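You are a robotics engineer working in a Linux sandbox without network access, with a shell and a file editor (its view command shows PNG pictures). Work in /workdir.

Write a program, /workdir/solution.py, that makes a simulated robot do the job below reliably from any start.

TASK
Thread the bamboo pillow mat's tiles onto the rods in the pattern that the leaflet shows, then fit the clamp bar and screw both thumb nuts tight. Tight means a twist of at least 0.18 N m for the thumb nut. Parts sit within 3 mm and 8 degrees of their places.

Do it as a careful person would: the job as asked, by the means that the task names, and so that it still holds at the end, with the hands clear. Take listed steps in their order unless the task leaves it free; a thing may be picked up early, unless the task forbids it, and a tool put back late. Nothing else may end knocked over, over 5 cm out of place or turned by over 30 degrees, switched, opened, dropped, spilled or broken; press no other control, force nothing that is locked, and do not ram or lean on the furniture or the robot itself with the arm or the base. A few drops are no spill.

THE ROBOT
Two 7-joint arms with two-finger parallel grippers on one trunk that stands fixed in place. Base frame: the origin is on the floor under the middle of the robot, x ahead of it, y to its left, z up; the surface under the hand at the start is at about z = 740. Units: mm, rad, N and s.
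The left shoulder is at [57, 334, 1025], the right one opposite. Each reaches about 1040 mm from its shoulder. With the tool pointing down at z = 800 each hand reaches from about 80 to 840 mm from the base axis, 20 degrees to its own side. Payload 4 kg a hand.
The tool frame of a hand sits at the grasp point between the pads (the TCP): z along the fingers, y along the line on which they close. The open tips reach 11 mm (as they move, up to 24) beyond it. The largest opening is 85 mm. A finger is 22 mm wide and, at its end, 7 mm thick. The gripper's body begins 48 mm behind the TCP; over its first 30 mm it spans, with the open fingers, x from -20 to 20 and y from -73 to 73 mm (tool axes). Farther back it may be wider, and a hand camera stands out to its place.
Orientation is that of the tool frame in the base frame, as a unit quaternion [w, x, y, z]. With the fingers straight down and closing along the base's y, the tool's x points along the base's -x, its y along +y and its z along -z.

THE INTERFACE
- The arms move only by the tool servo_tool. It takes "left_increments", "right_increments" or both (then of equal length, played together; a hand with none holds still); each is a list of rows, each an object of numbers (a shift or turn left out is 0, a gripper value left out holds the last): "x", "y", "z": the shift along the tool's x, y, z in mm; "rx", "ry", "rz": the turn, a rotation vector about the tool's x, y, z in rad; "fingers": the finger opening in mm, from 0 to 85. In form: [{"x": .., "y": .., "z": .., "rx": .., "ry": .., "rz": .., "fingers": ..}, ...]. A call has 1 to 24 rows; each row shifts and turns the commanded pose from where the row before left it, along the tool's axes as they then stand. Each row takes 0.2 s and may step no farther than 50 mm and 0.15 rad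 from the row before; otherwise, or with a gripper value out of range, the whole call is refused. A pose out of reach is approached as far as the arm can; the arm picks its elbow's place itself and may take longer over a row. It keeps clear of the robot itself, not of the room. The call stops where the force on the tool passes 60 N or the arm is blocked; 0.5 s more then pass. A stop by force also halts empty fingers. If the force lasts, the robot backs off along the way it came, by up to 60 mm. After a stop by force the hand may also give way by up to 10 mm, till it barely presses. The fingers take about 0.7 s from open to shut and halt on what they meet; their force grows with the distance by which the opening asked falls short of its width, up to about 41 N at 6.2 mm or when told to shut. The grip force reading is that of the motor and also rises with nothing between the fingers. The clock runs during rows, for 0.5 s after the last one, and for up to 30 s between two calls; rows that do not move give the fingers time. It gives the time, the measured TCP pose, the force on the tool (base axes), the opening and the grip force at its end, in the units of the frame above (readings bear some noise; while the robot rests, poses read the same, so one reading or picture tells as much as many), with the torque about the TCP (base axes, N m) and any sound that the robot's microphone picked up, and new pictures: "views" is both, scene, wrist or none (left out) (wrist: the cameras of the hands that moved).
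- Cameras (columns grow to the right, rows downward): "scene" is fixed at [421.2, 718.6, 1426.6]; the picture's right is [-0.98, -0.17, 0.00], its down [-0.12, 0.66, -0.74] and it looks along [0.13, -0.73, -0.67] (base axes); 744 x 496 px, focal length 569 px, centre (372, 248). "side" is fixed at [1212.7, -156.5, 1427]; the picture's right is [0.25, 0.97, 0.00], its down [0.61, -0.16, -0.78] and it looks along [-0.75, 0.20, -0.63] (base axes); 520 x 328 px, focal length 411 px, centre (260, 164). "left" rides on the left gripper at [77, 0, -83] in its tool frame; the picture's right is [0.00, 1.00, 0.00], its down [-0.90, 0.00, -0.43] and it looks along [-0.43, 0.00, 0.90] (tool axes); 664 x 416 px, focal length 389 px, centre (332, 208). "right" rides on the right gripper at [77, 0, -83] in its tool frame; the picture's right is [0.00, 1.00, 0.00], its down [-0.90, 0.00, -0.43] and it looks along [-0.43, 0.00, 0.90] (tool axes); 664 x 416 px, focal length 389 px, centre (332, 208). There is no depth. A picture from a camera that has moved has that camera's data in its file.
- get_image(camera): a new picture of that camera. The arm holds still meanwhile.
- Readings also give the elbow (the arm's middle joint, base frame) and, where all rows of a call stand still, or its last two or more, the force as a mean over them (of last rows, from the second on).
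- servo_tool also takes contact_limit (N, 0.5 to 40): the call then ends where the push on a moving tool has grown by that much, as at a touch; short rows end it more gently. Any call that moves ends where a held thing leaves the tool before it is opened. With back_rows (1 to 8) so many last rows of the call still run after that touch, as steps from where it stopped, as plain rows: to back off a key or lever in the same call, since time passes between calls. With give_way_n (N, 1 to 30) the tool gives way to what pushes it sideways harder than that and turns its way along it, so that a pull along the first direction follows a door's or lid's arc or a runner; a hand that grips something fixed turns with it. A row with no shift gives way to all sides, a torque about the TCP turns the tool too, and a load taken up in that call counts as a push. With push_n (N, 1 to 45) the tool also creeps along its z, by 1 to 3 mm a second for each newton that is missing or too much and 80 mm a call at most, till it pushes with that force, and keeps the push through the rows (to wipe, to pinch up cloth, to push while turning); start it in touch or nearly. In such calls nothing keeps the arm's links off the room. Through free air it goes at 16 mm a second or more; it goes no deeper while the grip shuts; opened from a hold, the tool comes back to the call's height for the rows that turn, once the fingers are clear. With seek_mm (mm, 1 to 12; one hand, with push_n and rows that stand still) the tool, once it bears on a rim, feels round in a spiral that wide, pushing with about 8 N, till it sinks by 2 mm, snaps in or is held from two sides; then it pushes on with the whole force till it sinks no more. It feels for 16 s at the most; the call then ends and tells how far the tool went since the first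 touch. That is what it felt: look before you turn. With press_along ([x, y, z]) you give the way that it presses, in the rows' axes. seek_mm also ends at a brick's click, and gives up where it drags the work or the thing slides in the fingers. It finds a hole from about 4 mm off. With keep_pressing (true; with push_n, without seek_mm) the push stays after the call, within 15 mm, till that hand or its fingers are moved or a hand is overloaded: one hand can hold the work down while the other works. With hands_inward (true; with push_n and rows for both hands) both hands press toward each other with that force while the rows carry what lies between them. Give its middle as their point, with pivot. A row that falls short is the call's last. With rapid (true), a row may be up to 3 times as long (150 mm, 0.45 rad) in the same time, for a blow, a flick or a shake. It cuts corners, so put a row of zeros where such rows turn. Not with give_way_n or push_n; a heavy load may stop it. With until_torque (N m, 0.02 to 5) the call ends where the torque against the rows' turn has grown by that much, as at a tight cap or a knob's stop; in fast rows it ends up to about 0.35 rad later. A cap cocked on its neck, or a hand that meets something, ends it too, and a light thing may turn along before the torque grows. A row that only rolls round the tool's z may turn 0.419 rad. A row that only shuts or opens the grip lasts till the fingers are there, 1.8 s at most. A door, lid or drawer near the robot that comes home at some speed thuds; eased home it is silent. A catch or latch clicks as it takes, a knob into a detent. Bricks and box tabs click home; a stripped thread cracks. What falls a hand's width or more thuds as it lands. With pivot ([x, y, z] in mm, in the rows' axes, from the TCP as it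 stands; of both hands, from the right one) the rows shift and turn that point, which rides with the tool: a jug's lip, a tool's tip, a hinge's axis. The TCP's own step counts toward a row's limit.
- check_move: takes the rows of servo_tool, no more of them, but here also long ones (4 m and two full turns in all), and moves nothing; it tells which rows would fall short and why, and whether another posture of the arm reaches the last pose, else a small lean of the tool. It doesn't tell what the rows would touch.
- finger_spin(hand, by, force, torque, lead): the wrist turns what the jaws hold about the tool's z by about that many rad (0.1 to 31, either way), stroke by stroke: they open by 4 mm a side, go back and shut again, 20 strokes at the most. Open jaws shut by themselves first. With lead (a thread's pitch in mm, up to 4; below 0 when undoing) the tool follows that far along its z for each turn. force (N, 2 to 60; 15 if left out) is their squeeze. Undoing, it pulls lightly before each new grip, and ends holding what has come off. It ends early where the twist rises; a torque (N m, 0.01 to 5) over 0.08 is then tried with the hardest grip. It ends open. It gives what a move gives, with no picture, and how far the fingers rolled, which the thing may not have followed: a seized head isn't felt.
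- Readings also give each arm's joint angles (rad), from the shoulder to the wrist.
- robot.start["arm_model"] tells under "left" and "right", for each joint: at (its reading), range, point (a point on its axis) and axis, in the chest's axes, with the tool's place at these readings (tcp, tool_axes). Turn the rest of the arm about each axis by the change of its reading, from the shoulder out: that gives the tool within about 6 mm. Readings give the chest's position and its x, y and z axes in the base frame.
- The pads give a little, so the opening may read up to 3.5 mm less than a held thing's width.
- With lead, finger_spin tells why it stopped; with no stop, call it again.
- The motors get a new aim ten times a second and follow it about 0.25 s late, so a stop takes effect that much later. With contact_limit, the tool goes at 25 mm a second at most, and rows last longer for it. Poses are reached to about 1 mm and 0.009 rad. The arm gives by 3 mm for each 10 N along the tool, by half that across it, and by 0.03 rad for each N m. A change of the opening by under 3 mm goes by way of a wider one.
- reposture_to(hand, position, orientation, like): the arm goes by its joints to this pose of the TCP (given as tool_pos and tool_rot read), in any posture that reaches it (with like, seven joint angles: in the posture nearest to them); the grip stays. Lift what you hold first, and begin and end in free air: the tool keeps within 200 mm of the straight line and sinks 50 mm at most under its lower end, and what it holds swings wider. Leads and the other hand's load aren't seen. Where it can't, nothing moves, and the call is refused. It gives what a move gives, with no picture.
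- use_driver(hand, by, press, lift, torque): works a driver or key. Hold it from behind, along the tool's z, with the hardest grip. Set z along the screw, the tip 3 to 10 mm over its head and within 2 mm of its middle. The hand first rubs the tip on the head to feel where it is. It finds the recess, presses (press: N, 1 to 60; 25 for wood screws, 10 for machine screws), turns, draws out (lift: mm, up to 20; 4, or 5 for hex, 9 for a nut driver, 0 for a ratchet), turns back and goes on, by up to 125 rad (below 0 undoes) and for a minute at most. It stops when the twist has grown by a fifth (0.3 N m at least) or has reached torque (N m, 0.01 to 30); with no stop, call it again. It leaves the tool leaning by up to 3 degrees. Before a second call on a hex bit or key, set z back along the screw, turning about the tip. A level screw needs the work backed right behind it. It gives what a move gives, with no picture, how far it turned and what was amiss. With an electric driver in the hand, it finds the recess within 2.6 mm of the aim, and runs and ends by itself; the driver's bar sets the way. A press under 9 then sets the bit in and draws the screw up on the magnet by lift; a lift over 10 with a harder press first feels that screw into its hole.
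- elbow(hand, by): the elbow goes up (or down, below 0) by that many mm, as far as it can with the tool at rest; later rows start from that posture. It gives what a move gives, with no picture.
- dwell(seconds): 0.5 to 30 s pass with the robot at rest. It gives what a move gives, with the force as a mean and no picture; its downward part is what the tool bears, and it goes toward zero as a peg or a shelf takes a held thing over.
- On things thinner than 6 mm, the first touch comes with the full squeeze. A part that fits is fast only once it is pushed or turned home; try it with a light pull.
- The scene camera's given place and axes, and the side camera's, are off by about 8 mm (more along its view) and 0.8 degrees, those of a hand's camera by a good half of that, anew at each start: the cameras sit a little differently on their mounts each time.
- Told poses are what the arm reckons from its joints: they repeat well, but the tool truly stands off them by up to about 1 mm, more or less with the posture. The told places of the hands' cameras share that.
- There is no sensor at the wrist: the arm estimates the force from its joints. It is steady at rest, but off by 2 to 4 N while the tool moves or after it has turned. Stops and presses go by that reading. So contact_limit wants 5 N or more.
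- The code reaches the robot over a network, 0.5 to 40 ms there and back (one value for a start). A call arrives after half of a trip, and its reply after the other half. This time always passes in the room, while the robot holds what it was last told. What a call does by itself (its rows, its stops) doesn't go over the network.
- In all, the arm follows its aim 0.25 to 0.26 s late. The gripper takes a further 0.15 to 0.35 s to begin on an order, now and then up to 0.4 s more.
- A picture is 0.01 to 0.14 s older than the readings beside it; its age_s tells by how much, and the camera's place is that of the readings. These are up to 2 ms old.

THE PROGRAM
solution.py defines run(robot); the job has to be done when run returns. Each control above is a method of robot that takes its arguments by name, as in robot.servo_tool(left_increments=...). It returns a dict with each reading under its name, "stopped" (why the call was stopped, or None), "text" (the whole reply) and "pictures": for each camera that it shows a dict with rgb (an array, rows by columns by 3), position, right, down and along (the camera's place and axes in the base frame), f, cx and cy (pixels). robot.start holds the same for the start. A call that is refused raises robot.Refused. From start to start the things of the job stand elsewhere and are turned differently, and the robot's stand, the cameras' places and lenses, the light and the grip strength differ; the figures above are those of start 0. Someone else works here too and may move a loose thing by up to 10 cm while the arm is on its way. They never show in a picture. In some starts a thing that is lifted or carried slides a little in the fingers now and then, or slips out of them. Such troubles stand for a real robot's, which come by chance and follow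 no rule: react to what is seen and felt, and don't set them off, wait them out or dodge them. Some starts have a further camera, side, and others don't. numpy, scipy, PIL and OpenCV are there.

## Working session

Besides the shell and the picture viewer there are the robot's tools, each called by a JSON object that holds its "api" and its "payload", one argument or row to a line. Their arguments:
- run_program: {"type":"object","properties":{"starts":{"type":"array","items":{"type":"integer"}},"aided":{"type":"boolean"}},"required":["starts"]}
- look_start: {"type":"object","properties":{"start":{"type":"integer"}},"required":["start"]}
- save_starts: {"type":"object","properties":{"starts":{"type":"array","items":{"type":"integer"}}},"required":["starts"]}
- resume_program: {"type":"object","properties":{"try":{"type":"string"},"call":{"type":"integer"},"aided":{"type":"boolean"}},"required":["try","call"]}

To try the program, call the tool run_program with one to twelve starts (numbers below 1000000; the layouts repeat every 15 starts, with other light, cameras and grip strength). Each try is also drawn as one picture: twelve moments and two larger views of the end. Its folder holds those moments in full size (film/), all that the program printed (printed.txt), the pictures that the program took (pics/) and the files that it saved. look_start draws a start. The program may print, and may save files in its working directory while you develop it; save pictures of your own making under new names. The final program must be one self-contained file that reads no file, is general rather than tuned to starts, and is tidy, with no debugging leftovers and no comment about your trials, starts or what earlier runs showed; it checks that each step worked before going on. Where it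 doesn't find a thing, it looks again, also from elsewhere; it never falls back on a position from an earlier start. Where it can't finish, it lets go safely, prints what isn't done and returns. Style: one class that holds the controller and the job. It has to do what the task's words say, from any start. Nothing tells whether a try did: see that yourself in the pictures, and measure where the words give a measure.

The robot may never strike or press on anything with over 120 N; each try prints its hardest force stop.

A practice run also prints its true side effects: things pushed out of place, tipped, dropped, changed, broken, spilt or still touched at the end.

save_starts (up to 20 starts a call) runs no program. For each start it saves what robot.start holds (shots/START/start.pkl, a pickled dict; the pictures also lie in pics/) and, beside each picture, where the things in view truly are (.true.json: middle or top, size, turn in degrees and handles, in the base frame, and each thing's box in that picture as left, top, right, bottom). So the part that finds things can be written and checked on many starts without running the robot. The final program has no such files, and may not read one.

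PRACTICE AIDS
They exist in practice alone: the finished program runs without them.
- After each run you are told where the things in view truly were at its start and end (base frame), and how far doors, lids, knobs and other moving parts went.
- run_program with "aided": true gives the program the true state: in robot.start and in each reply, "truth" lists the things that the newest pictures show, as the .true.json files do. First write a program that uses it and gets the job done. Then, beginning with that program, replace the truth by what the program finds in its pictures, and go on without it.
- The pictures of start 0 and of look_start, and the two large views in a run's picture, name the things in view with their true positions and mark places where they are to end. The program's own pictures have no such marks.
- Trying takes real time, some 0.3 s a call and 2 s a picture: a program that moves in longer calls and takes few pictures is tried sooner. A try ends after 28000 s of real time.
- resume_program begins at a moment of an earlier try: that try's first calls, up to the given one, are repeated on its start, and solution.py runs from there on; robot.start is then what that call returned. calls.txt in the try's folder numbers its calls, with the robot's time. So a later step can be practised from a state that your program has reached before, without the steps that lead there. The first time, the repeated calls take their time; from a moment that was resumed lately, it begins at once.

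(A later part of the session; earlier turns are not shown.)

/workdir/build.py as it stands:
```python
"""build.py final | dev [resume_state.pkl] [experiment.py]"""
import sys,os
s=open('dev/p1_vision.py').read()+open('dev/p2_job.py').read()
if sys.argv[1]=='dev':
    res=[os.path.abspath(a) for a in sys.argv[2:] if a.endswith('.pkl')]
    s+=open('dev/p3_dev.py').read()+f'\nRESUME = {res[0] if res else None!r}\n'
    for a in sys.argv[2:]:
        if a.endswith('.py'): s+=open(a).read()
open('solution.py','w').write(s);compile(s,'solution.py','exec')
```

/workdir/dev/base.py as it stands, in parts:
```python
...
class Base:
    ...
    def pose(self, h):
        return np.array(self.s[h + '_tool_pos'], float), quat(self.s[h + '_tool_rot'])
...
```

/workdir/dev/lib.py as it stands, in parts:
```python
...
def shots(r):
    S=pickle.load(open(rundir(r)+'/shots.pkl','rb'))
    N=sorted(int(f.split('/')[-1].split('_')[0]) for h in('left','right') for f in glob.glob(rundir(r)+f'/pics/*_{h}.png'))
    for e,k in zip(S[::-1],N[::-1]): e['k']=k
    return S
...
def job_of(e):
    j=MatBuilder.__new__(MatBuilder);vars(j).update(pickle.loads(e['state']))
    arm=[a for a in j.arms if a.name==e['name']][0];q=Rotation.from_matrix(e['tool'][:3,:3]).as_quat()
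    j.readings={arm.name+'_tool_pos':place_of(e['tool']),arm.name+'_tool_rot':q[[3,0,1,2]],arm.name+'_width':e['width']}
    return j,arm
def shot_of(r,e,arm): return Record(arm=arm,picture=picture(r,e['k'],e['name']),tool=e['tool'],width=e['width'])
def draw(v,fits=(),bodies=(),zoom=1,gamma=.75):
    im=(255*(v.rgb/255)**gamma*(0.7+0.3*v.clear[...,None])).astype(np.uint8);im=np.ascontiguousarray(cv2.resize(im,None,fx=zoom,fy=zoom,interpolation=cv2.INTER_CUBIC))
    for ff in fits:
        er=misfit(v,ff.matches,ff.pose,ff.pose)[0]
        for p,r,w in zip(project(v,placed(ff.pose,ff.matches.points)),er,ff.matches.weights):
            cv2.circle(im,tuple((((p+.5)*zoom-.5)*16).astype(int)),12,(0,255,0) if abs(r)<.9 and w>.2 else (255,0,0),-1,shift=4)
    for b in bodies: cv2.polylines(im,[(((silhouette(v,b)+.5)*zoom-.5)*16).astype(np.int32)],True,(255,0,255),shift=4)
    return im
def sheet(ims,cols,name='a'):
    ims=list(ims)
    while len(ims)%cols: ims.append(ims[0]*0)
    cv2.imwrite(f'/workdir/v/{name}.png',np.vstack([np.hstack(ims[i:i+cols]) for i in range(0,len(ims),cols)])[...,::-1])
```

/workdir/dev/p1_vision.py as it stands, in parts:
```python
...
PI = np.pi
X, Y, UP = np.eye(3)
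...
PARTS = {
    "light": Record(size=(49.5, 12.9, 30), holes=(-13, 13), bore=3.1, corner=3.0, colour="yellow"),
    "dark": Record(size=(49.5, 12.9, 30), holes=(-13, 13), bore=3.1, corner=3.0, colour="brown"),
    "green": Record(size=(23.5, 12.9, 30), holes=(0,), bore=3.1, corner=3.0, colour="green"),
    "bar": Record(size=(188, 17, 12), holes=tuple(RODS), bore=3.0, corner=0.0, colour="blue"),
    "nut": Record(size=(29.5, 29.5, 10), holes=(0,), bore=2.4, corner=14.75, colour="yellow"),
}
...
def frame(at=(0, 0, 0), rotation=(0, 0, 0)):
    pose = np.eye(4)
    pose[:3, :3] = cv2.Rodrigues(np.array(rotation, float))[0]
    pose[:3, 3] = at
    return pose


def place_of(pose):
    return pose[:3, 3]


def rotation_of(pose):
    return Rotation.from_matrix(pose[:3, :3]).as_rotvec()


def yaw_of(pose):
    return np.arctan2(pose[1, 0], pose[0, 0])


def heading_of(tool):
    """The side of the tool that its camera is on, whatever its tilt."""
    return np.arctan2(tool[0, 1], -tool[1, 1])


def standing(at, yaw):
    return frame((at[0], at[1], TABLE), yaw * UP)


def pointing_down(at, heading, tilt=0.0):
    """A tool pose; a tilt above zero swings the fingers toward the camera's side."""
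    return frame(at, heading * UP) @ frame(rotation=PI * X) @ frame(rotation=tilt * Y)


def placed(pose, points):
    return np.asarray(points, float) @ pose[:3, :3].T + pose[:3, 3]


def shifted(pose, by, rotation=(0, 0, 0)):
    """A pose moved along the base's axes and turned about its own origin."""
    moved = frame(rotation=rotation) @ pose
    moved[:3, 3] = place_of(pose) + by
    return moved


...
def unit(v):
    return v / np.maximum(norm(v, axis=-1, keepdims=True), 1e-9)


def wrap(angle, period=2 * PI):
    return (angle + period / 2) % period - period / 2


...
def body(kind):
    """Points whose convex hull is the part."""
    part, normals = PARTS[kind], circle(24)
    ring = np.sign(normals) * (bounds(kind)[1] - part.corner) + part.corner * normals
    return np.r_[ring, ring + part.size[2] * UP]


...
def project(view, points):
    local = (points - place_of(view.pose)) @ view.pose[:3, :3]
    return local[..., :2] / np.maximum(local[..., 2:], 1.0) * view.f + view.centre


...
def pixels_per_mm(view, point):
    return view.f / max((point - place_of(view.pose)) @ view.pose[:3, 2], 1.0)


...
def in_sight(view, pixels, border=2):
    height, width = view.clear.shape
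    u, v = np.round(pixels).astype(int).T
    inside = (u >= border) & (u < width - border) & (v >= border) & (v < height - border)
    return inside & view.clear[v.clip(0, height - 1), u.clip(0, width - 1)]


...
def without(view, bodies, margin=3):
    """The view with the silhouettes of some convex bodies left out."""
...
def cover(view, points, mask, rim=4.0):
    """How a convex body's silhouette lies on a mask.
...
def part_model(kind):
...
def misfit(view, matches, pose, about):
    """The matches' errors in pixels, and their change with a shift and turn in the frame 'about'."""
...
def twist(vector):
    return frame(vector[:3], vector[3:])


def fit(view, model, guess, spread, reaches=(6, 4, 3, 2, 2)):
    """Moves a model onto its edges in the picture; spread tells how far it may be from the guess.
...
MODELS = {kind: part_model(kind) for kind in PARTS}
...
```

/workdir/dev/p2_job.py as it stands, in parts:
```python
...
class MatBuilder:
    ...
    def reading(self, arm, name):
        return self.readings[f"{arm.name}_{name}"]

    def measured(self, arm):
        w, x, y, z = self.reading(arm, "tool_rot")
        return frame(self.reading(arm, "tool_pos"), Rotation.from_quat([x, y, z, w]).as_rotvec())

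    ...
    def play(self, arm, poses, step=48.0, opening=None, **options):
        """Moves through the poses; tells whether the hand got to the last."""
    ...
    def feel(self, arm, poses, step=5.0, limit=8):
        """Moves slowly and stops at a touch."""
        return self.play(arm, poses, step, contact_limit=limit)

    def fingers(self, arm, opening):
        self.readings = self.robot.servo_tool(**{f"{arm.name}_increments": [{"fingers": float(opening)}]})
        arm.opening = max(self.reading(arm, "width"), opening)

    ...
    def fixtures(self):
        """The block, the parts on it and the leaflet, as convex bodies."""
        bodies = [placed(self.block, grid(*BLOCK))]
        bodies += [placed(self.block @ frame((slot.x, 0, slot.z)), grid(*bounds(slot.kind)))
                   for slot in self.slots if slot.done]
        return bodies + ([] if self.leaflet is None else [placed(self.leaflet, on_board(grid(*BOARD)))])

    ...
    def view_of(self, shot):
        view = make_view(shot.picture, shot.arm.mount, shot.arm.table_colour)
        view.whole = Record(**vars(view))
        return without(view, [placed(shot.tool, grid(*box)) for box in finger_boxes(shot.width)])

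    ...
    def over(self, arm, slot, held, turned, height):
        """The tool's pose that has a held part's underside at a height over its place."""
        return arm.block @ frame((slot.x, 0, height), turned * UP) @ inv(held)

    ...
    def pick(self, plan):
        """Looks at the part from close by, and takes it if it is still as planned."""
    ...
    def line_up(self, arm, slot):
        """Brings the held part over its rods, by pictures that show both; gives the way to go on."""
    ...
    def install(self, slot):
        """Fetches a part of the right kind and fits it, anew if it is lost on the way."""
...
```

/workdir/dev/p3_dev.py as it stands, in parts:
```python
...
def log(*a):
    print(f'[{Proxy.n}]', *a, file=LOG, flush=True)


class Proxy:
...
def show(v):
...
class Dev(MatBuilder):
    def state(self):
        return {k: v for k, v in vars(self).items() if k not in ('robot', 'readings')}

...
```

```bash
cd /workdir && cat > dev/t17.py <<'EOF'
exec(open('/workdir/dev/lib.py').read())
R='007_start4';S=shots(R)
j0,_=job_of([e for e in S if e['n']>=40][0])
mounts={a.name:a for a in j0.arms}
for part in [p for p in j0.parts if p.kind in('bar','nut')]:
    kind=part.kind;P=PARTS[kind];rows=[]
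    for e in S:
        if e['n']>292: continue
        j,arm=job_of(e);arm=mounts[e['name']]
        v=j0.view_of(shot_of(R,e,arm))
        if j.block is not None: v=without(v,j.fixtures())
        if cover(v,placed(part.pose,body(kind)),v.masks[P.colour])[0]<.5: continue
        f=fit(v,MODELS[kind],part.pose,(2,2,2,.004,.004,.01 if kind=='bar' else 1e-4),(4,3,2))
        if f.score<.55: continue
        m=f.matches;p=m.points
        D=np.array([np.hypot(p[:,0]-h,p[:,1]) for h in P.holes]);hole=D.min(0)<3.3;hx=np.array(P.holes)[D.argmin(0)]
        er,sl=misfit(v,m,f.pose,f.pose);g=sl[:,:3];rad=unit(np.c_[p[:,0]-hx,p[:,1],0*hx])
        if kind=='bar': B=np.c_[g[:,0]*np.sign(p[:,0])*~hole/2,g[:,1]*np.sign(p[:,1])*~hole/2,-g[:,2]*(p[:,2]<.1),(g*rad).sum(1)*hole]
        else: B=np.c_[(g*rad).sum(1)*~hole/2,0*hx,-g[:,2]*(p[:,2]<.1),(g*rad).sum(1)*hole]
        J=np.c_[sl,B];x=np.zeros(10);K=np.diag(1/np.square([2,2,1,.003,.003,.1,3,3,3,3]))*.1
        for _ in range(8):
            w=m.weights/(1+((er+J@x)/.4)**2);x=-np.linalg.solve((J.T*w)@J+K,(J.T*w)@er)
        print(kind,e['n'],round(pixels_per_mm(v,place_of(part.pose)),1),round(f.score,2),place_of(f.pose@twist(x[:6])),x[6:].round(2))
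EOF
python3 dev/t17.py
```

```text
nut 27 1.3 0.65 [626.9 -84.7 739.5] [-0.4 -0.   1.5  0.4]
nut 167 1.1 0.62 [626.4 -87.3 741.7] [-0.8 -0.   3.2 -0. ]
nut 270 1.2 0.65 [627.4 -85.1 739.9] [-0.6 -0.  -6.7  0.6]
nut 276 1.2 0.6 [627.2 -84.9 739.8] [-0.6 -0.  -7.4  0.6]
nut 282 1.2 0.65 [627.3 -85.2 740. ] [-0.1 -0.  -4.1  0.5]
nut 38 1.2 0.82 [283.  -21.6 739.5] [-3.5 -0.  -0.9 -0. ]
nut 120 1.2 0.61 [282.8 -25.8 740.5] [-3.2 -0.  -1.1 -0. ]
nut 167 1.2 0.65 [282.5 -26.2 740.7] [-2.9 -0.  -1.  -0.3]
nut 284 1.2 0.56 [282.3 -22.1 738.9] [-3.2 -0.  -0.9 -0.3]
bar 3 0.8 0.88 [638.4  68.1 739.7] [-0.7 -0.9  0.5 -0.5]
bar 5 1.0 0.99 [637.3  68.6 740.8] [-0.2 -0.9  0.2 -0.2]
bar 10 0.8 0.88 [637.5  67.8 740.4] [ 0.1 -0.8  0.2 -0.6]
bar 12 1.1 0.99 [637.6  68.3 741.4] [ 0.2 -0.9  0.2 -0.2]
bar 16 1.1 1.0 [637.5  67.  741. ] [-0.4 -0.9  0.3 -0.4]
bar 18 1.2 0.99 [637.5  67.9 741.3] [-0.3 -0.9  0.2 -0.2]
bar 20 1.4 0.99 [637.8  67.5 741.2] [-0.4 -0.3 -7.7 -0.1]
bar 22 1.3 0.87 [638.2  67.2 741. ] [-0.2 -1.1  4.2 -0.1]
bar 25 1.1 1.0 [637.9  69.  741.1] [-0.4 -0.9  0.3 -0.3]
bar 27 1.1 1.0 [637.7  68.9 741.1] [-0.3 -0.9  0.3 -0.2]
bar 29 1.3 0.92 [637.5  69.  740.8] [-0.1 -0.9  3.8 -0.1]
bar 31 1.3 0.99 [637.1  69.3 740.4] [-0.3 -0.2 -7.5 -0.1]
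bar 38 1.1 0.97 [638.4  69.3 740.7] [ 0.2 -0.9  0.5 -0.2]
bar 43 1.2 0.89 [638.2  68.9 741.4] [-0.  -0.9  0.5 -0.1]
bar 50 1.3 0.97 [637.7  68.8 741. ] [-0.2 -0.9  0.6 -0.1]
bar 55 1.4 0.87 [637.6  68.3 740.8] [-0.2 -0.9  0.6 -0. ]
bar 62 1.2 0.95 [637.6  68.8 741.1] [-0.2 -0.9  0.5 -0.1]
bar 67 1.3 0.88 [637.5  68.7 741. ] [-0.7 -0.9  0.6 -0. ]
bar 69 1.3 0.96 [637.8  68.6 741.3] [-0.3 -0.9  0.5 -0.1]
bar 71 1.3 0.97 [637.8  69.1 741.1] [-0.7 -0.4 -6.5 -0. ]
bar 74 2.1 0.77 [637.2  68.5 741.1] [ 0.2 -0.9  0.7  0.1]
bar 78 1.2 0.97 [637.9  68.9 740.9] [-0.1 -0.9  0.5 -0.1]
bar 83 1.2 0.87 [638.3  68.7 740.7] [-0.2 -0.8  0.5 -0.1]
bar 90 1.4 0.93 [637.6  68.8 740.9] [-0.2 -1.   0.7 -0.1]
bar 95 1.5 0.88 [637.4  68.6 740.8] [-0.3 -0.9  0.6 -0. ]
bar 97 1.5 0.92 [637.5  68.6 741.3] [-0.2 -0.9  0.6 -0. ]
bar 99 1.4 0.99 [637.9  69.  741.4] [ 0.  -0.1 -8.6 -0. ]
bar 107 1.3 0.94 [637.9  68.8 741.2] [-0.1 -0.9  0.6 -0.1]
bar 112 1.4 0.87 [637.4  68.7 741.2] [-0.4 -0.9  0.6 -0.1]
bar 120 1.4 0.91 [637.9  67.8 741.1] [-0.5 -0.9  0.4 -0.1]
bar 124 1.5 0.87 [638.3  67.5 740.9] [-0.4 -0.9  0.6 -0.1]
bar 155 1.2 0.89 [638.   68.6 741.5] [ 0.1 -1.   0.4 -0.2]
bar 160 1.3 0.83 [637.7  67.6 741.1] [-0.  -0.9  0.6 -0.1]
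bar 167 1.3 0.89 [637.8  67.8 741.2] [-0.7 -0.9  0.5 -0.1]
bar 172 1.4 0.75 [638.3  67.2 740.5] [-0.6 -0.9  0.2 -0.1]
bar 180 1.4 0.93 [638.2  68.  741.1] [-0.5 -0.9  0.5 -0.1]
bar 192 1.2 0.91 [637.7  67.5 740.9] [ 0.3 -0.9  0.1 -0.2]
bar 196 1.3 0.76 [637.8  67.4 741. ] [ 0.1 -1.   0.6 -0.1]
bar 204 1.3 0.95 [637.5  68.7 741. ] [-0.2 -1.   0.6 -0.1]
bar 208 1.4 0.62 [638.1  69.  739.8] [-0.2 -0.9  0.8 -0.1]
bar 216 1.2 0.98 [637.7  68.9 740.9] [-0.2 -0.9  0.5 -0.1]
bar 220 1.3 0.62 [639.4  68.9 739.1] [-1.  -0.8  0.7 -0.1]
bar 231 1.1 0.91 [637.7  67.9 740.8] [-0.1 -1.   0.5 -0.4]
bar 236 1.1 0.98 [637.3  68.3 740.2] [ 0.4 -0.9  0.4 -0.2]
bar 238 1.3 0.88 [637.5  69.  741.2] [-0.3 -1.   0.6 -0.1]
bar 241 1.4 0.93 [637.5  68.1 741.8] [-0.1 -0.9  0.5 -0.1]
bar 268 0.9 0.83 [638.4  68.9 741.5] [-0.4 -0.9  0.2 -0.4]
bar 270 1.0 1.0 [638.2  68.9 740.9] [-0.3 -0.9  0.1 -0.2]
bar 274 0.9 0.85 [638.5  69.  741.4] [-0.3 -0.9  0.3 -0.4]
bar 276 1.0 1.0 [638.1  69.1 740.9] [-0.3 -0.9  0.1 -0.2]
bar 280 0.9 0.84 [638.2  68.8 741.4] [-0.4 -0.9  0.2 -0.4]
bar 282 1.0 1.0 [638.2  69.1 741.3] [-0.5 -0.9  0.1 -0.3]
bar 292 2.2 0.59 [638.1  68.6 741.3] [-0.1 -1.  -0.   0.2]
```

```bash
cd /workdir && grep -m1 "parts " runs/007_start4/log.txt | tr ' ' '\n' | paste -sd' ' | cut -c1-1200; cat > /tmp/t.py <<'EOF'
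exec(open('/workdir/dev/lib.py').read())
R='007_start4';S=shots(R)
j0,_=job_of(S[-1]);print([(p.kind,place_of(p.pose),round(p.score,2)) for p in j0.parts])
mounts={a.name:a for a in j0.arms}
ims=[]
for pt in ((283,-24,745),(627,-85,745)):
    c=[]
    for e in S:
        v=j0.view_of(shot_of(R,e,mounts[e['name']]));px=project(v,np.array([pt],float))
        if in_sight(v,px,30)[0]: c.append((pixels_per_mm(v,np.array(pt,float)),e['n'],v,px[0]))
    c.sort(key=lambda t:-t[0])
    for s,n,v,px in c[:6]:
        im=cv2.getRectSubPix(v.rgb,(70,70),tuple(px));ims.append(cv2.resize((255*(im/255)**.75).astype(np.uint8),None,fx=3,fy=3,interpolation=cv2.INTER_CUBIC));print(n,round(s,1),end='; ')
sheet(ims,6)
EOF
python3 /tmp/t.py
```

```text
[31] parts 19 bar<638.2 67.8 740.1 y96.0>1.9 dark<590.4 -167.1 738.7 y35.1>1.8 dark<527.5 271.3 739.0 y52.9>1.8 dark<468.1 377.6 739.5 y-74.4>1.6 dark<661.7 -267.3 738.4 y-121.2>1.8 dark<833.8 290.0 739.4 y-165.3>1.7 green<483.1 -157.0 739.3 y25.5>1.9 green<470.4 301.0 739.8 y174.0>1.7 green<680.5 404.5 739.4 y26.6>1.9 green<341.1 -182.1 739.6 y73.4>1.7 light<462.8 39.0 740.5 y45.2>1.8 light<412.7 -101.7 739.6 y-109.4>1.9 light<431.8 -20.2 740.2 y-39.0>1.9 light<630.0 199.6 739.3 y2.3>1.9 light<668.1 251.8 740.1 y-108.2>1.7 light<672.5 315.0 739.7 y160.0>1.8 light<538.3 -262.2 740.3 y146.1>1.8 nut<626.2 -85.4 739.9 y18.1>1.6 nut<281.9 -23.2 739.9 y4.6>1.7
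[('nut', array([629.6, -84.1, 739.9]), np.float64(1.51)), ('nut', array([286.8, -24.8, 739.8]), np.float64(1.39))]
300 1.5; 220 1.5; 148 1.4; 136 1.4; 83 1.4; 185 1.4; 43 1.5; 241 1.4; 38 1.4; 148 1.3; 136 1.3; 143 1.2; 
```

View /workdir/v/a.png

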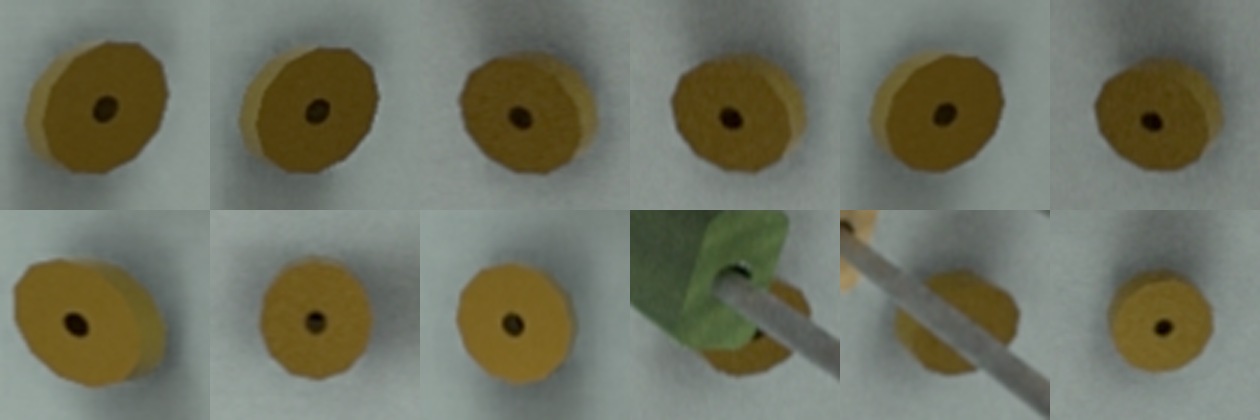

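```bash
cd /workdir && cat > /tmp/t.py <<'EOF'
exec(open('/workdir/dev/lib.py').read())
R='007_start4';S=shots(R)
j0,_=job_of(S[-1])
mounts={a.name:a for a in j0.arms}
V=[j0.view_of(shot_of(R,e,mounts[e['name']])) for e in S]
for pt in ((283,-24,745),(627,-85,745)):
    pt=np.array(pt,float)
    c=[v for v in V if in_sight(v,project(v,pt[None]),30)[0] and pixels_per_mm(v,pt)>1.15 and cover(v,placed(standing(pt,0),body('nut')),v.masks['yellow'])[1]>.6][:14]
    print(len(c))
    for h in (7,8,9,10,11,12):
        row=[]
        for d in (25,25.5,26,26.5,27,28,29,29.5,30):
            PARTS['nut']=Record(size=(d,d,h),holes=(0,),bore=2.4,corner=d/2,colour='yellow');M=part_model('nut')
            F=[fit(v,M,standing(pt,0),(5,5,.3,.002,.002,.001)) for v in c]
            row.append(np.mean([f.score for f in F]))
        print(h,' '.join(f'{x:.2f}' for x in row),np.array([place_of(f.pose) for f in F]).std(0))
EOF
python3 /tmp/t.py
```

```text
14
7 0.36 0.51 0.74 0.83 0.85 0.76 0.43 0.42 0.43 [1.2 2.6 0. ]
8 0.46 0.59 0.85 0.93 0.96 0.73 0.46 0.44 0.44 [1.2 2.3 0. ]
9 0.55 0.73 0.94 0.96 0.96 0.64 0.46 0.43 0.43 [1.  2.1 0. ]
10 0.58 0.84 0.95 0.96 0.94 0.54 0.43 0.43 0.43 [0.9 1.8 0. ]
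11 0.62 0.84 0.92 0.86 0.80 0.44 0.43 0.42 0.41 [0.8 1.5 0. ]
12 0.66 0.79 0.83 0.79 0.75 0.42 0.41 0.40 0.38 [0.6 1.2 0. ]
13
7 0.45 0.59 0.80 0.88 0.90 0.81 0.40 0.39 0.40 [1.1 2.3 0. ]
8 0.53 0.71 0.92 0.93 0.92 0.73 0.42 0.40 0.41 [0.7 2.  0. ]
9 0.59 0.82 0.96 0.96 0.95 0.65 0.43 0.41 0.42 [0.7 1.9 0. ]
10 0.62 0.87 0.95 0.96 0.93 0.54 0.43 0.43 0.45 [0.7 1.9 0. ]
11 0.67 0.86 0.93 0.88 0.83 0.49 0.42 0.44 0.45 [1.3 1.5 0. ]
12 0.69 0.82 0.87 0.82 0.78 0.52 0.44 0.46 0.46 [1.3 1.3 0. ]
```

```bash
cd /workdir && sed -i 's/size=(188, 17, 12), holes=tuple(RODS), bore=3.0/size=(188, 16, 12), holes=tuple(RODS), bore=3.1/; s/size=(29.5, 29.5, 10), holes=(0,), bore=2.4, corner=14.75/size=(26.4, 26.4, 10), holes=(0,), bore=2.4, corner=13.2/' dev/p1_vision.py && cat > /tmp/t.py <<'EOF'
exec(open('/workdir/dev/lib.py').read())
for R in ('008','007_start4'):
  for e in shots(R):
    if e['n']<290: continue
    j,arm=job_of(e);sh=shot_of(R,e,arm);v=j.view_of(sh)
    if arm.load:
        g=e['tool']@frame((0,0,26.4),(PI,0,0))@frame(rotation=(0,0,PI*(arm.load.held[0,0]<0)))
        f=fit(v.whole,MODELS['bar'],g,np.r_[4,1.5,4,.004,.1,.004])
        print(e['n'],f.score,len(f.matches.points),place_of(inv(g)@f.pose),1000*rotation_of(inv(g)@f.pose))
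EOF
python3 /tmp/t.py;  python3 build.py dev runs/007_start4/state289.pkl dev/e1.py
```

```text
296 0.8615384615384616 130 [ 0.8 -0.5  0.1] [-0.  -2.4  1.1]
299 0.90625 128 [ 0.6 -0.6 -0.2] [ 0.  26.7  1.1]
296 0.8731343283582089 134 [ 0.1 -0.3 -0.2] [-0.   2.3  1.1]
```

{"api": "resume_program", "payload": {
  "try": "007_start4",
  "call": 289
}}

```text
start 4: the program ran to its end; ended at 694 s after 32 calls; force stops 0; side effects: none; picture: runs/009_start4/film.png
truly, at the start (base frame, mm): threading block middle [550.0, 45.0, 820.0], turned -90.0 degrees; bamboo tile middle [464.0, 37.0, 755.0], turned 45.0 degrees; bamboo tile middle [662.0, -268.0, 755.0], turned -121.0 degrees; bamboo tile middle [674.0, 316.0, 755.0], turned -19.0 degrees; half tile middle [343.0, -183.0, 755.0], turned -105.0 degrees; bamboo tile middle [529.0, 269.0, 755.0], turned 53.0 degrees; bamboo tile middle [469.0, 375.0, 755.0], turned -74.0 degrees; bamboo tile middle [540.0, -262.0, 755.0], turned 146.0 degrees; half tile middle [472.0, 299.0, 755.0], turned -8.0 degrees; bamboo tile middle [669.0, 251.0, 755.0], turned 72.0 degrees; bamboo tile middle [593.0, -168.0, 755.0], turned -145.0 degrees; bamboo tile middle [415.0, -103.0, 755.0], turned 70.0 degrees; half tile middle [485.0, -159.0, 755.0], turned -155.0 degrees; bamboo tile middle [631.0, 198.0, 755.0], turned -178.0 degrees; bamboo tile middle [433.0, -22.0, 755.0], turned 141.0 degrees; bamboo tile middle [833.0, 288.0, 755.0], turned 15.0 degrees
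truly, at the end (base frame, mm): threading block middle [550.0, 45.0, 820.0], turned -90.0 degrees; bamboo tile middle [550.0, 85.0, 861.0], turned 90.0 degrees; bamboo tile middle [551.0, 59.0, 831.0], turned -90.0 degrees; bamboo tile middle [550.0, 110.0, 771.0], turned -90.0 degrees; half tile middle [550.0, 122.0, 861.0], turned -90.0 degrees; bamboo tile middle [549.0, 84.0, 801.0], turned -90.0 degrees; bamboo tile middle [551.0, 57.0, 771.0], turned -90.0 degrees; bamboo tile middle [550.0, 110.0, 831.0], turned -90.0 degrees; half tile middle [549.0, -33.0, 771.0], turned -94.0 degrees; bamboo tile middle [550.0, 33.0, 861.0], turned -90.0 degrees; bamboo tile middle [551.0, 31.0, 801.0], turned -90.0 degrees; bamboo tile middle [550.0, -19.0, 801.0], turned 90.0 degrees; half tile middle [551.0, -32.0, 831.0], turned -90.0 degrees; bamboo tile middle [551.0, 7.0, 771.0], turned 90.0 degrees; bamboo tile middle [550.0, 6.0, 831.0], turned 90.0 degrees; bamboo tile middle [551.0, -20.0, 861.0], turned -90.0 degrees
```

```bash
cd /workdir && cat runs/009_start4/log.txt | cut -c1-700
```

```text
[289] == install bar:the clamp bar t 580.0 real 0
[289]   plan -> {part={kind=bar pose=<637.9 69.0 740.3 y-84.0> score=1.77 misses=0} tool=<637.9 69.0 766.7 y-84.0> tilt=0 width=16 arm=L spot=None cost=0.09} 
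[295]    off left <548.8 47.8 948.9 y-90.3> [-0.2  0.8  1.6] [-3.   2.1 -1. ] [0.058, 0.923, -1.103, 1.168, 0.792, 1.477, 0.548]
[296]   load True score [np.float64(0.87)] 0.87 moved [ 0.3 -0.3 -1.4] [ 0. -2.  3.] y 0.3 w 16.0
[296]   block True 1.0 97 moved [0.8 0.3 0.4] <549.3 46.2 740.3 y-90.1>
[299]    off left <429.6 47.3 945.2 y-90.3> [0.  0.7 1.8] [ 5.  -2.3 -0.8] [0.0, 0.77, -1.19, 1.566, 0.735, 1.318, 0.288]
[300]   plan -> {part={kind=nut pose=<285.2 -23.1 740.2 y-1.7> score=1.91 misses=0} tool=<285.2 -23.1 766.0 y-90.0> tilt=0 width=26.40 arm=L spot=None cost=0.07} 
[301]    off left <285.1 -22.3 943.8 y-90.3> [-0.1  0.8  1.4] [ 5.7 -0.  -5.7] [0.271, 0.663, -1.185, 1.726, 0.654, 1.218, -0.054]
[305] picked <287.5 -21.8 768.8 y-90.3> F [0.4, 0.1, -0.8] T [-0.06, -0.03, 0.04] w 25.1 g 32.3 q7 -0.309 stop None t 615.0
[306]    off left <550.1 125.7 948.2 y-31.8> [0.7 1.5 1. ] [ 3.1  0.9 -2. ] [-0.059, 0.766, -0.89, 1.319, 0.592, 1.325, -0.276]
[307]   load True score [np.float64(0.64)] 0.69 moved [-0.1  0.2  0. ] [22. -6. -0.] y 0.1 w 25.1
[307]   block True 0.75 142 moved [-0.9 -0.9 -2.7] <548.4 47.0 737.7 y-90.0>
[307] held [-0.2  0.1 25.8] [-2.2  2.2 -0. ]
[309]    STOPPED servo_tool stopped in row 5 (left hand): the force on the tool changed by as much as was asked; the commanded pose now lies on the row's line, as far along as the tool got
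[309]    touch <548.1 125.5 927.5 y-31.5> goal <548.1 125.5 913.5 y-31.5> F [-0.7, 0.7, -0.5] w 25.1
[309] touch <548.0 125.6 928.1 y-31.8> F [-0.7, 0.7, -0.5] T [-0.12, 0.04, -0.04] w 25.1 g 32.9 q7 -0.293 stop stopped in row 5 (left hand): the force on the tool changed by as much as was asked; the commanded pose now lies on the row's line, as far along as the tool got t 622.4
[309] nut underside 162.26729223386087
[311] push <548.1 125.5 925.5 y-31.9> F [-2.6, 0.7, 1.4] T [-0.23, 0.1, 0.02] w 25.1 g 32.9 q7 -0.293 stop None t 623.5
[312] roll <549.0 126.2 922.3 y-74.7> F [-2.5, 1.0, 4.5] T [-0.11, -0.15, 0.01] w 25.1 g 32.4 q7 0.374 stop None t 625.3
[313] roll <550.3 126.1 922.0 y-117.7> F [1.8, -1.1, 2.0] T [0.02, -0.29, -0.01] w 25.1 g 32.8 q7 1.054 stop None t 627.2
[314] roll <551.6 125.0 922.0 y-160.4> F [1.9, -2.0, 3.9] T [-0.02, -0.82, -0.13] w 25.1 g 33.0 q7 1.737 stop None t 629.0
[314] t: 629.0
left_tool_pos: [551.6, 125.0, 922.0]
left_tool_rot: [0.008, -0.17, 0.985, -0.011]
left_contact_force: [1.9, -2.0, 3.9]
left_wrist_torque: [-0.02, -0.82, -0.13]
left_width: 25.1
left_grip_force: 33.0
left_joint angles: [-0.192, 0.974, -1.283, 1.386, 0.935, 1.417, 1.737]
left_elbow: [395.9, 406.1, 1266.0]
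right_tool_pos: [320.2, -440.1, 1060.5]
right_tool_rot: [0.0, 0.434, 0.901, 0.001]
right_contact_force: [-4.7, 0.1, -2.4]
right_wrist_torque: [-0.16, -0.79, 0.0]
right_width: 0.0
right_grip_force: 26.2
right_joint angles: [-0.182, -0.061, 0.211, 1.871, 0.01, 1.33, 2.634]
right_elbow: [34.9, -330.9, 1445.0]
left joints allow a turn about the tool's z of: [1.396, -6.283]
chest position: [0.1, -0.1, 1024.8]
chest axes: [[1.0, 0.0, -0.0001], [0.0, 1.0, 0.0001], [0.0001, -0.0001, 1.0]]
[315]    extra finger_spin {'fingers rolled': 6.283, 'strokes': 3}
[315] spin <548.9 124.2 920.9 y-160.4> F [-3.6, 1.0, -0.2] T [-0.12, -0.79, -0.27] w 38.0 g 0.0 q7 1.911 stop None t 661.4
[315] t: 661.4
left_tool_pos: [548.9, 124.2, 920.9]
left_tool_rot: [0.015, -0.17, 0.985, -0.011]
left_contact_force: [-3.6, 1.0, -0.2]
left_mean force: [-3.35, 1.41, -0.27]
left_wrist_torque: [-0.12, -0.79, -0.27]
left_width: 38.0
left_grip_force: 0.0
left_joint angles: [-0.091, 0.787, -0.918, 1.415, 0.651, 1.216, 1.911]
left_elbow: [352.0, 364.9, 1326.0]
right_tool_pos: [320.0, -440.1, 1060.5]
right_tool_rot: [0.0, 0.434, 0.901, 0.001]
right_contact_force: [-3.5, -1.1, -1.8]
right_mean force: [-3.74, -1.12, -1.63]
right_wrist_torque: [0.16, -0.57, 0.18]
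right_width: 0.0
right_grip_force: 26.2
right_joint angles: [-0.182, -0.061, 0.211, 1.871, 0.01, 1.33, 2.634]
right_elbow: [34.9, -330.9, 1445.0]
chest position: [-0.0, 0.0, 1024.8]
chest axes: [[1.0, 0.0, 0.0], [0.0, 1.0, 0.0], [0.0, 0.0, 1.0]]
fingers rolled: 6.283
strokes: 3
[317]    extra finger_spin {'fingers rolled': 6.283, 'strokes': 3}
[317] spin <548.4 124.6 921.3 y-160.1> F [-3.1, 0.0, 0.7] T [0.09, -0.66, -0.14] w 38.4 g 0.1 q7 1.997 stop None t 693.5
[317] t: 693.5
left_tool_pos: [548.4, 124.6, 921.3]
left_tool_rot: [0.014, -0.173, 0.985, -0.021]
left_contact_force: [-3.1, 0.0, 0.7]
left_mean force: [-2.61, -0.02, 0.22]
left_wrist_torque: [0.09, -0.66, -0.14]
left_width: 38.4
left_grip_force: 0.1
left_joint angles: [-0.047, 0.728, -0.778, 1.431, 0.525, 1.147, 1.997]
left_elbow: [336.0, 349.8, 1342.0]
right_tool_pos: [320.0, -440.1, 1060.5]
right_tool_rot: [0.0, 0.434, 0.901, 0.001]
right_contact_force: [-4.4, -0.9, -1.4]
right_mean force: [-4.38, -0.88, -1.42]
right_wrist_torque: [0.06, -0.82, 0.11]
right_width: 0.0
right_grip_force: 26.1
right_joint angles: [-0.182, -0.061, 0.211, 1.871, 0.01, 1.33, 2.634]
right_elbow: [34.9, -330.9, 1445.0]
chest position: [-0.0, 0.0, 1024.8]
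chest axes: [[1.0, 0.0, 0.0], [0.0, 1.0, 0.0], [0.0, 0.0, 1.0]]
fingers rolled: 6.283
strokes: 3
[321] END ['the thumb nut by the red mark', 'the other thumb nut'] t 694.5 real 700
```

```bash
cd /workdir && ls -la --time-style=full-iso runs/009_start4/pics/*.png | cut -c30-; tail -24 runs/009_start4/calls.txt | paste -sd';'; cat > /tmp/t.py <<'EOF'
exec(open('/workdir/dev/lib.py').read())
R='009';ims=[]
for e in shots(R):
    if e['n']<303: continue
    j,arm=job_of(e);sh=shot_of(R,e,arm);v=j.view_of(sh)
    print(e['n'],e['k'])
    ims.append(draw(v.whole,[],zoom=2)[150:650,430:900])
sheet(ims,3)
EOF
python3 /tmp/t.py
```

```text
80 1970-01-01 00:00:00.000000000 +0000 runs/009_start4/pics/336_left.png
38 1970-01-01 00:00:00.000000000 +0000 runs/009_start4/pics/339_left.png
59 1970-01-01 00:00:00.000000000 +0000 runs/009_start4/pics/343_left.png
73 1970-01-01 00:00:00.000000000 +0000 runs/009_start4/pics/347_left.png
28 1970-01-01 00:00:00.000000000 +0000 runs/009_start4/pics/351_left.png
64 1970-01-01 00:00:00.000000000 +0000 runs/009_start4/pics/355_left.png
86 1970-01-01 00:00:00.000000000 +0000 runs/009_start4/pics/358_left.png
19 1970-01-01 00:00:00.000000000 +0000 runs/009_start4/pics/365_left.png
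30 1970-01-01 00:00:00.000000000 +0000 runs/009_start4/pics/367_left.png
74 1970-01-01 00:00:00.000000000 +0000 runs/009_start4/pics/368_scene.png
44 1970-01-01 00:00:00.000000000 +0000 runs/009_start4/pics/370_left.png
298 600.9 s servo_tool;299 602.6 s servo_tool;300 602.6 s get_image;301 605.1 s servo_tool;302 610.9 s servo_tool;303 610.9 s get_image;304 613.7 s servo_tool;305 615.0 s servo_tool;306 618.9 s servo_tool;307 618.9 s get_image;308 620.8 s servo_tool;309 622.4 s servo_tool;310 622.4 s get_image;311 623.5 s servo_tool;312 625.3 s servo_tool;313 627.2 s servo_tool;314 629.0 s servo_tool;315 661.4 s finger_spin;316 661.4 s get_image;317 693.5 s finger_spin;318 693.5 s get_image;319 693.5 s get_image;320 694.5 s servo_tool;321 694.5 s get_image
303 351
307 355
310 358
316 365
318 367
321 370
```

View /workdir/v/a.png

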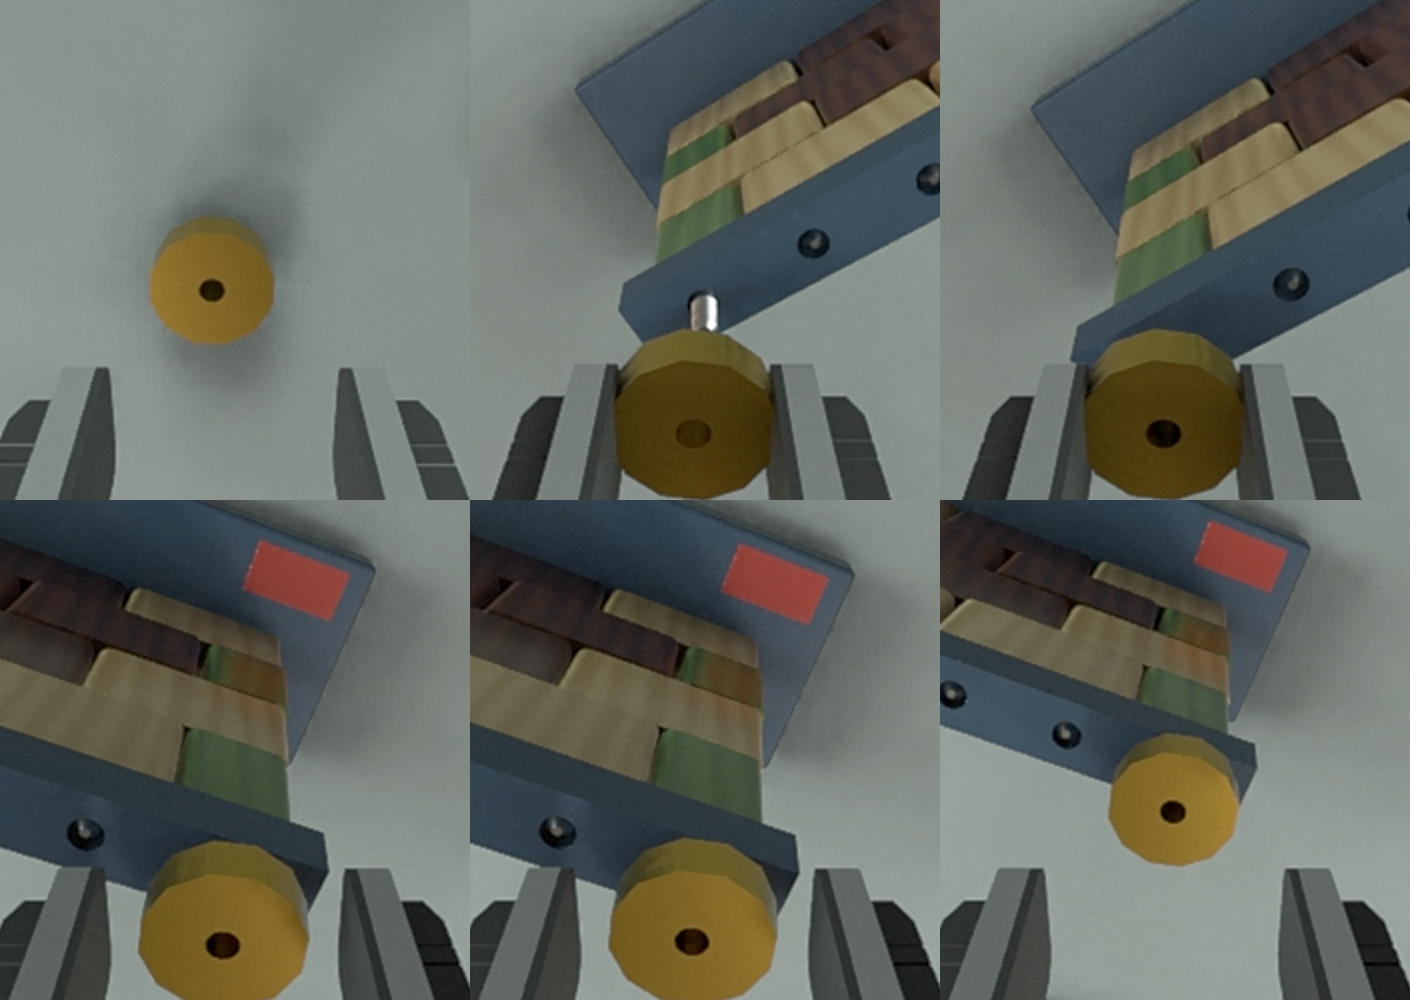

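```bash
cd /workdir && cat > /tmp/t.py <<'EOF'
exec(open('/workdir/dev/lib.py').read())
R='009';ims=[]
for e in shots(R):
    if e['n']<307: continue
    j,arm=job_of(e);sh=shot_of(R,e,arm);v=j.view_of(sh)
    B=standing((549.3,46.2),np.radians(-90.1))
    best=max((fit(v,MODELS['nut'],B@frame((-78,0,z)),(1.5,1.5,4,.02,.02,.001)) for z in (150,154,158,162,180)),key=lambda f:f.score)
    print(e['n'],round(best.score,2),place_of(inv(B)@best.pose).round(2),1000*rotation_of(inv(B)@best.pose),'inhand',place_of(inv(e['tool'])@best.pose))
    bar=fit(without(v,[placed(best.pose,body('nut'))]),MODELS['bar'],B@frame((0,0,136)),(1.5,1.5,2,.005,.005,.01))
    print('   bar',round(bar.score,2),place_of(inv(B)@bar.pose).round(2))
EOF
python3 /tmp/t.py; cat runs/009_start4/printed.txt | tail
```

```text
307 0.73 [-79.5   0.5 182.4] [-15.4   2.4   0. ] inhand [-0.1  0.2 25.8]
   bar 0.92 [ -0.3  -0.2 136.8]
310 0.82 [-79.3  -1.2 162.2] [ 1.  -7.6 -0. ] inhand [-0.3 -0.1 25.9]
   bar 0.93 [ -0.6  -0.2 137.2]
316 0.82 [-78.2  -0.1 156. ] [ 7.9  2.9 -0. ] inhand [ 0.1  0.7 24.9]
   bar 0.91 [ -0.2  -0.9 136.7]
318 0.83 [-77.9   0.  155. ] [ 9.3  3.5 -0. ] inhand [-0.3  0.4 26.3]
   bar 0.89 [  0.1  -0.8 136.6]
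321 0.96 [-78.2  -0.5 155.2] [11.   0.5  0. ] inhand [ 1.1  2.3 66.7]
   bar 0.99 [ -0.3  -1.1 136.7]
```

```bash
cd /workdir && cat > dev/e2.py <<'EOF'


def brief(job, arm, tag):
    r = job.readings
    m = job.measured(arm)
    log(tag, show(m), 'err', place_of(m) - place_of(arm.aim), (1000 * rotation_of(m @ inv(arm.aim))).round(), 'F', job.reading(arm, 'contact_force'), 'T', job.reading(arm, 'wrist_torque'), 'w', job.reading(arm, 'width'), 'g', job.reading(arm, 'grip_force'), 'q7', job.reading(arm, 'joint angles')[6], 't', r['t'], 'real', round(time.time() - T0))


def nut_height(job, arm, slot, z):
    out = job.robot.get_image(camera=arm.name)
    view = job.view_of(Record(arm=arm, picture=out['pictures'][arm.name], tool=job.measured(arm), width=job.reading(arm, 'width')))
    f = fit(view, MODELS['nut'], arm.block @ frame((slot.x, 0, z)), (1, 1, 3, .01, .01, .001))
    p = place_of(inv(arm.block) @ f.pose)
    log('   nut', round(f.score, 2), p.round(2).tolist(), [(t.get('name'), t.get('middle'), t.get('turn')) for t in out.get('truth', []) if 'nut' in str(t)])
    return p[2]


def roll(job, arm, angle, step=0.4, **opt):
    n = int(np.ceil(abs(angle) / step))
    job.readings = job.robot.servo_tool(**{arm.name + '_increments': [{'rz': angle / n}] * n + [{}]}, **opt)
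    if job.readings['stopped']:
        done = wrap(rotation_of(inv(arm.aim) @ job.measured(arm))[2])
        arm.aim = arm.aim @ frame(rotation=done * UP)
    else:
        arm.aim = arm.aim @ frame(rotation=angle * UP)
    return not job.readings['stopped']


def torque(job, arm, n=8):
    T = []
    for _ in range(n):
        job.readings = job.robot.servo_tool(**{arm.name + '_increments': [{}]})
        T.append(job.reading(arm, 'wrist_torque')[2])
    log('   torques', T, round(np.mean(T), 3))


def experiment(job):
    job.install(job.slots[16])
    slot = job.slots[17]
    plan = job.plan(slot)
    arm = plan.arm
    job.pick(plan)
    brief(job, arm, 'picked')
    before = arm.block
    way = job.line_up(arm, slot)
    arm.block = standing(place_of(arm.block), yaw_of(arm.block))
    held = arm.load.held
    job.feel(arm, [job.over(arm, slot, held, way.turned, 163)])
    job.feel(arm, [job.over(arm, slot, held, way.turned, 154)], 1.0, limit=7)
    brief(job, arm, 'touch')
    z = nut_height(job, arm, slot, 157)
    q7 = job.reading(arm, 'joint angles')[6]
    roll(job, arm, 2.6 - q7, 0.2)
    brief(job, arm, 'first')
    for k in range(16):
        job.fingers(arm, 36)
        z = nut_height(job, arm, slot, z)
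        roll(job, arm, -2.6 - job.reading(arm, 'joint angles')[6])
        at = placed(arm.block, (slot.x, 0, z + 25.8 - 0.8))
        job.play(arm, [pointing_down(at, heading_of(arm.aim))])
        job.fingers(arm, 0)
        brief(job, arm, 'gripped')
        ok = roll(job, arm, 10 * PI / 6, 0.4 if z > 150.5 else 0.1 * 2.2, until_torque=0.3)
        brief(job, arm, 'rolled')
        if not ok and z < 151:
            torque(job, arm)
            break
    job.fingers(arm, 36)
    brief(job, arm, 'opened')
    torque(job, arm)
    z = nut_height(job, arm, slot, z)
    pickle.dump(job.state(), open(f'state{Proxy.n}.pkl', 'wb'))
    roll(job, arm, -1 - job.reading(arm, 'joint angles')[6])
    job.fingers(arm, 0)
    brief(job, arm, 'gripped')
    torque(job, arm, 4)
    for k in range(14):
        roll(job, arm, 0.02 if k < 6 else 0.1)
        brief(job, arm, 'step')
    job.fingers(arm, 36)
    brief(job, arm, 'opened')
    z = nut_height(job, arm, slot, z)
    arm.load = None
    job.play(arm, [shifted(arm.aim, 40 * UP)])
    z = nut_height(job, arm, slot, z)
EOF
python3 build.py dev runs/007_start4/state289.pkl dev/e2.py
```

```text
(no output)
```

{"api": "resume_program", "payload": {
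  "try": "007_start4",
  "call": 289,
  "aided": true
}}

```text
start 4: the program ran to its end; ended at 895 s after 158 calls; force stops 0; side effects: none; picture: runs/010_start4/film.png
truly, at the start (base frame, mm): threading block middle [550.0, 45.0, 820.0], turned -90.0 degrees; bamboo tile middle [464.0, 37.0, 755.0], turned 45.0 degrees; bamboo tile middle [662.0, -268.0, 755.0], turned -121.0 degrees; bamboo tile middle [674.0, 316.0, 755.0], turned -19.0 degrees; half tile middle [343.0, -183.0, 755.0], turned -105.0 degrees; bamboo tile middle [529.0, 269.0, 755.0], turned 53.0 degrees; bamboo tile middle [469.0, 375.0, 755.0], turned -74.0 degrees; bamboo tile middle [540.0, -262.0, 755.0], turned 146.0 degrees; half tile middle [472.0, 299.0, 755.0], turned -8.0 degrees; bamboo tile middle [669.0, 251.0, 755.0], turned 72.0 degrees; bamboo tile middle [593.0, -168.0, 755.0], turned -145.0 degrees; bamboo tile middle [415.0, -103.0, 755.0], turned 70.0 degrees; half tile middle [485.0, -159.0, 755.0], turned -155.0 degrees; bamboo tile middle [631.0, 198.0, 755.0], turned -178.0 degrees; bamboo tile middle [433.0, -22.0, 755.0], turned 141.0 degrees; bamboo tile middle [833.0, 288.0, 755.0], turned 15.0 degrees
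truly, at the end (base frame, mm): threading block middle [550.0, 46.0, 820.0], turned -90.0 degrees; bamboo tile middle [550.0, 86.0, 861.0], turned 90.0 degrees; bamboo tile middle [550.0, 60.0, 831.0], turned -90.0 degrees; bamboo tile middle [550.0, 111.0, 771.0], turned -90.0 degrees; half tile middle [550.0, 123.0, 861.0], turned -90.0 degrees; bamboo tile middle [549.0, 85.0, 801.0], turned -90.0 degrees; bamboo tile middle [550.0, 58.0, 771.0], turned -90.0 degrees; bamboo tile middle [550.0, 111.0, 831.0], turned -90.0 degrees; half tile middle [549.0, -32.0, 771.0], turned -93.0 degrees; bamboo tile middle [550.0, 34.0, 861.0], turned -90.0 degrees; bamboo tile middle [551.0, 32.0, 801.0], turned -90.0 degrees; bamboo tile middle [550.0, -18.0, 801.0], turned 90.0 degrees; half tile middle [551.0, -31.0, 831.0], turned -90.0 degrees; bamboo tile middle [551.0, 8.0, 771.0], turned 90.0 degrees; bamboo tile middle [550.0, 7.0, 831.0], turned 90.0 degrees; bamboo tile middle [551.0, -18.0, 861.0], turned -90.0 degrees
```

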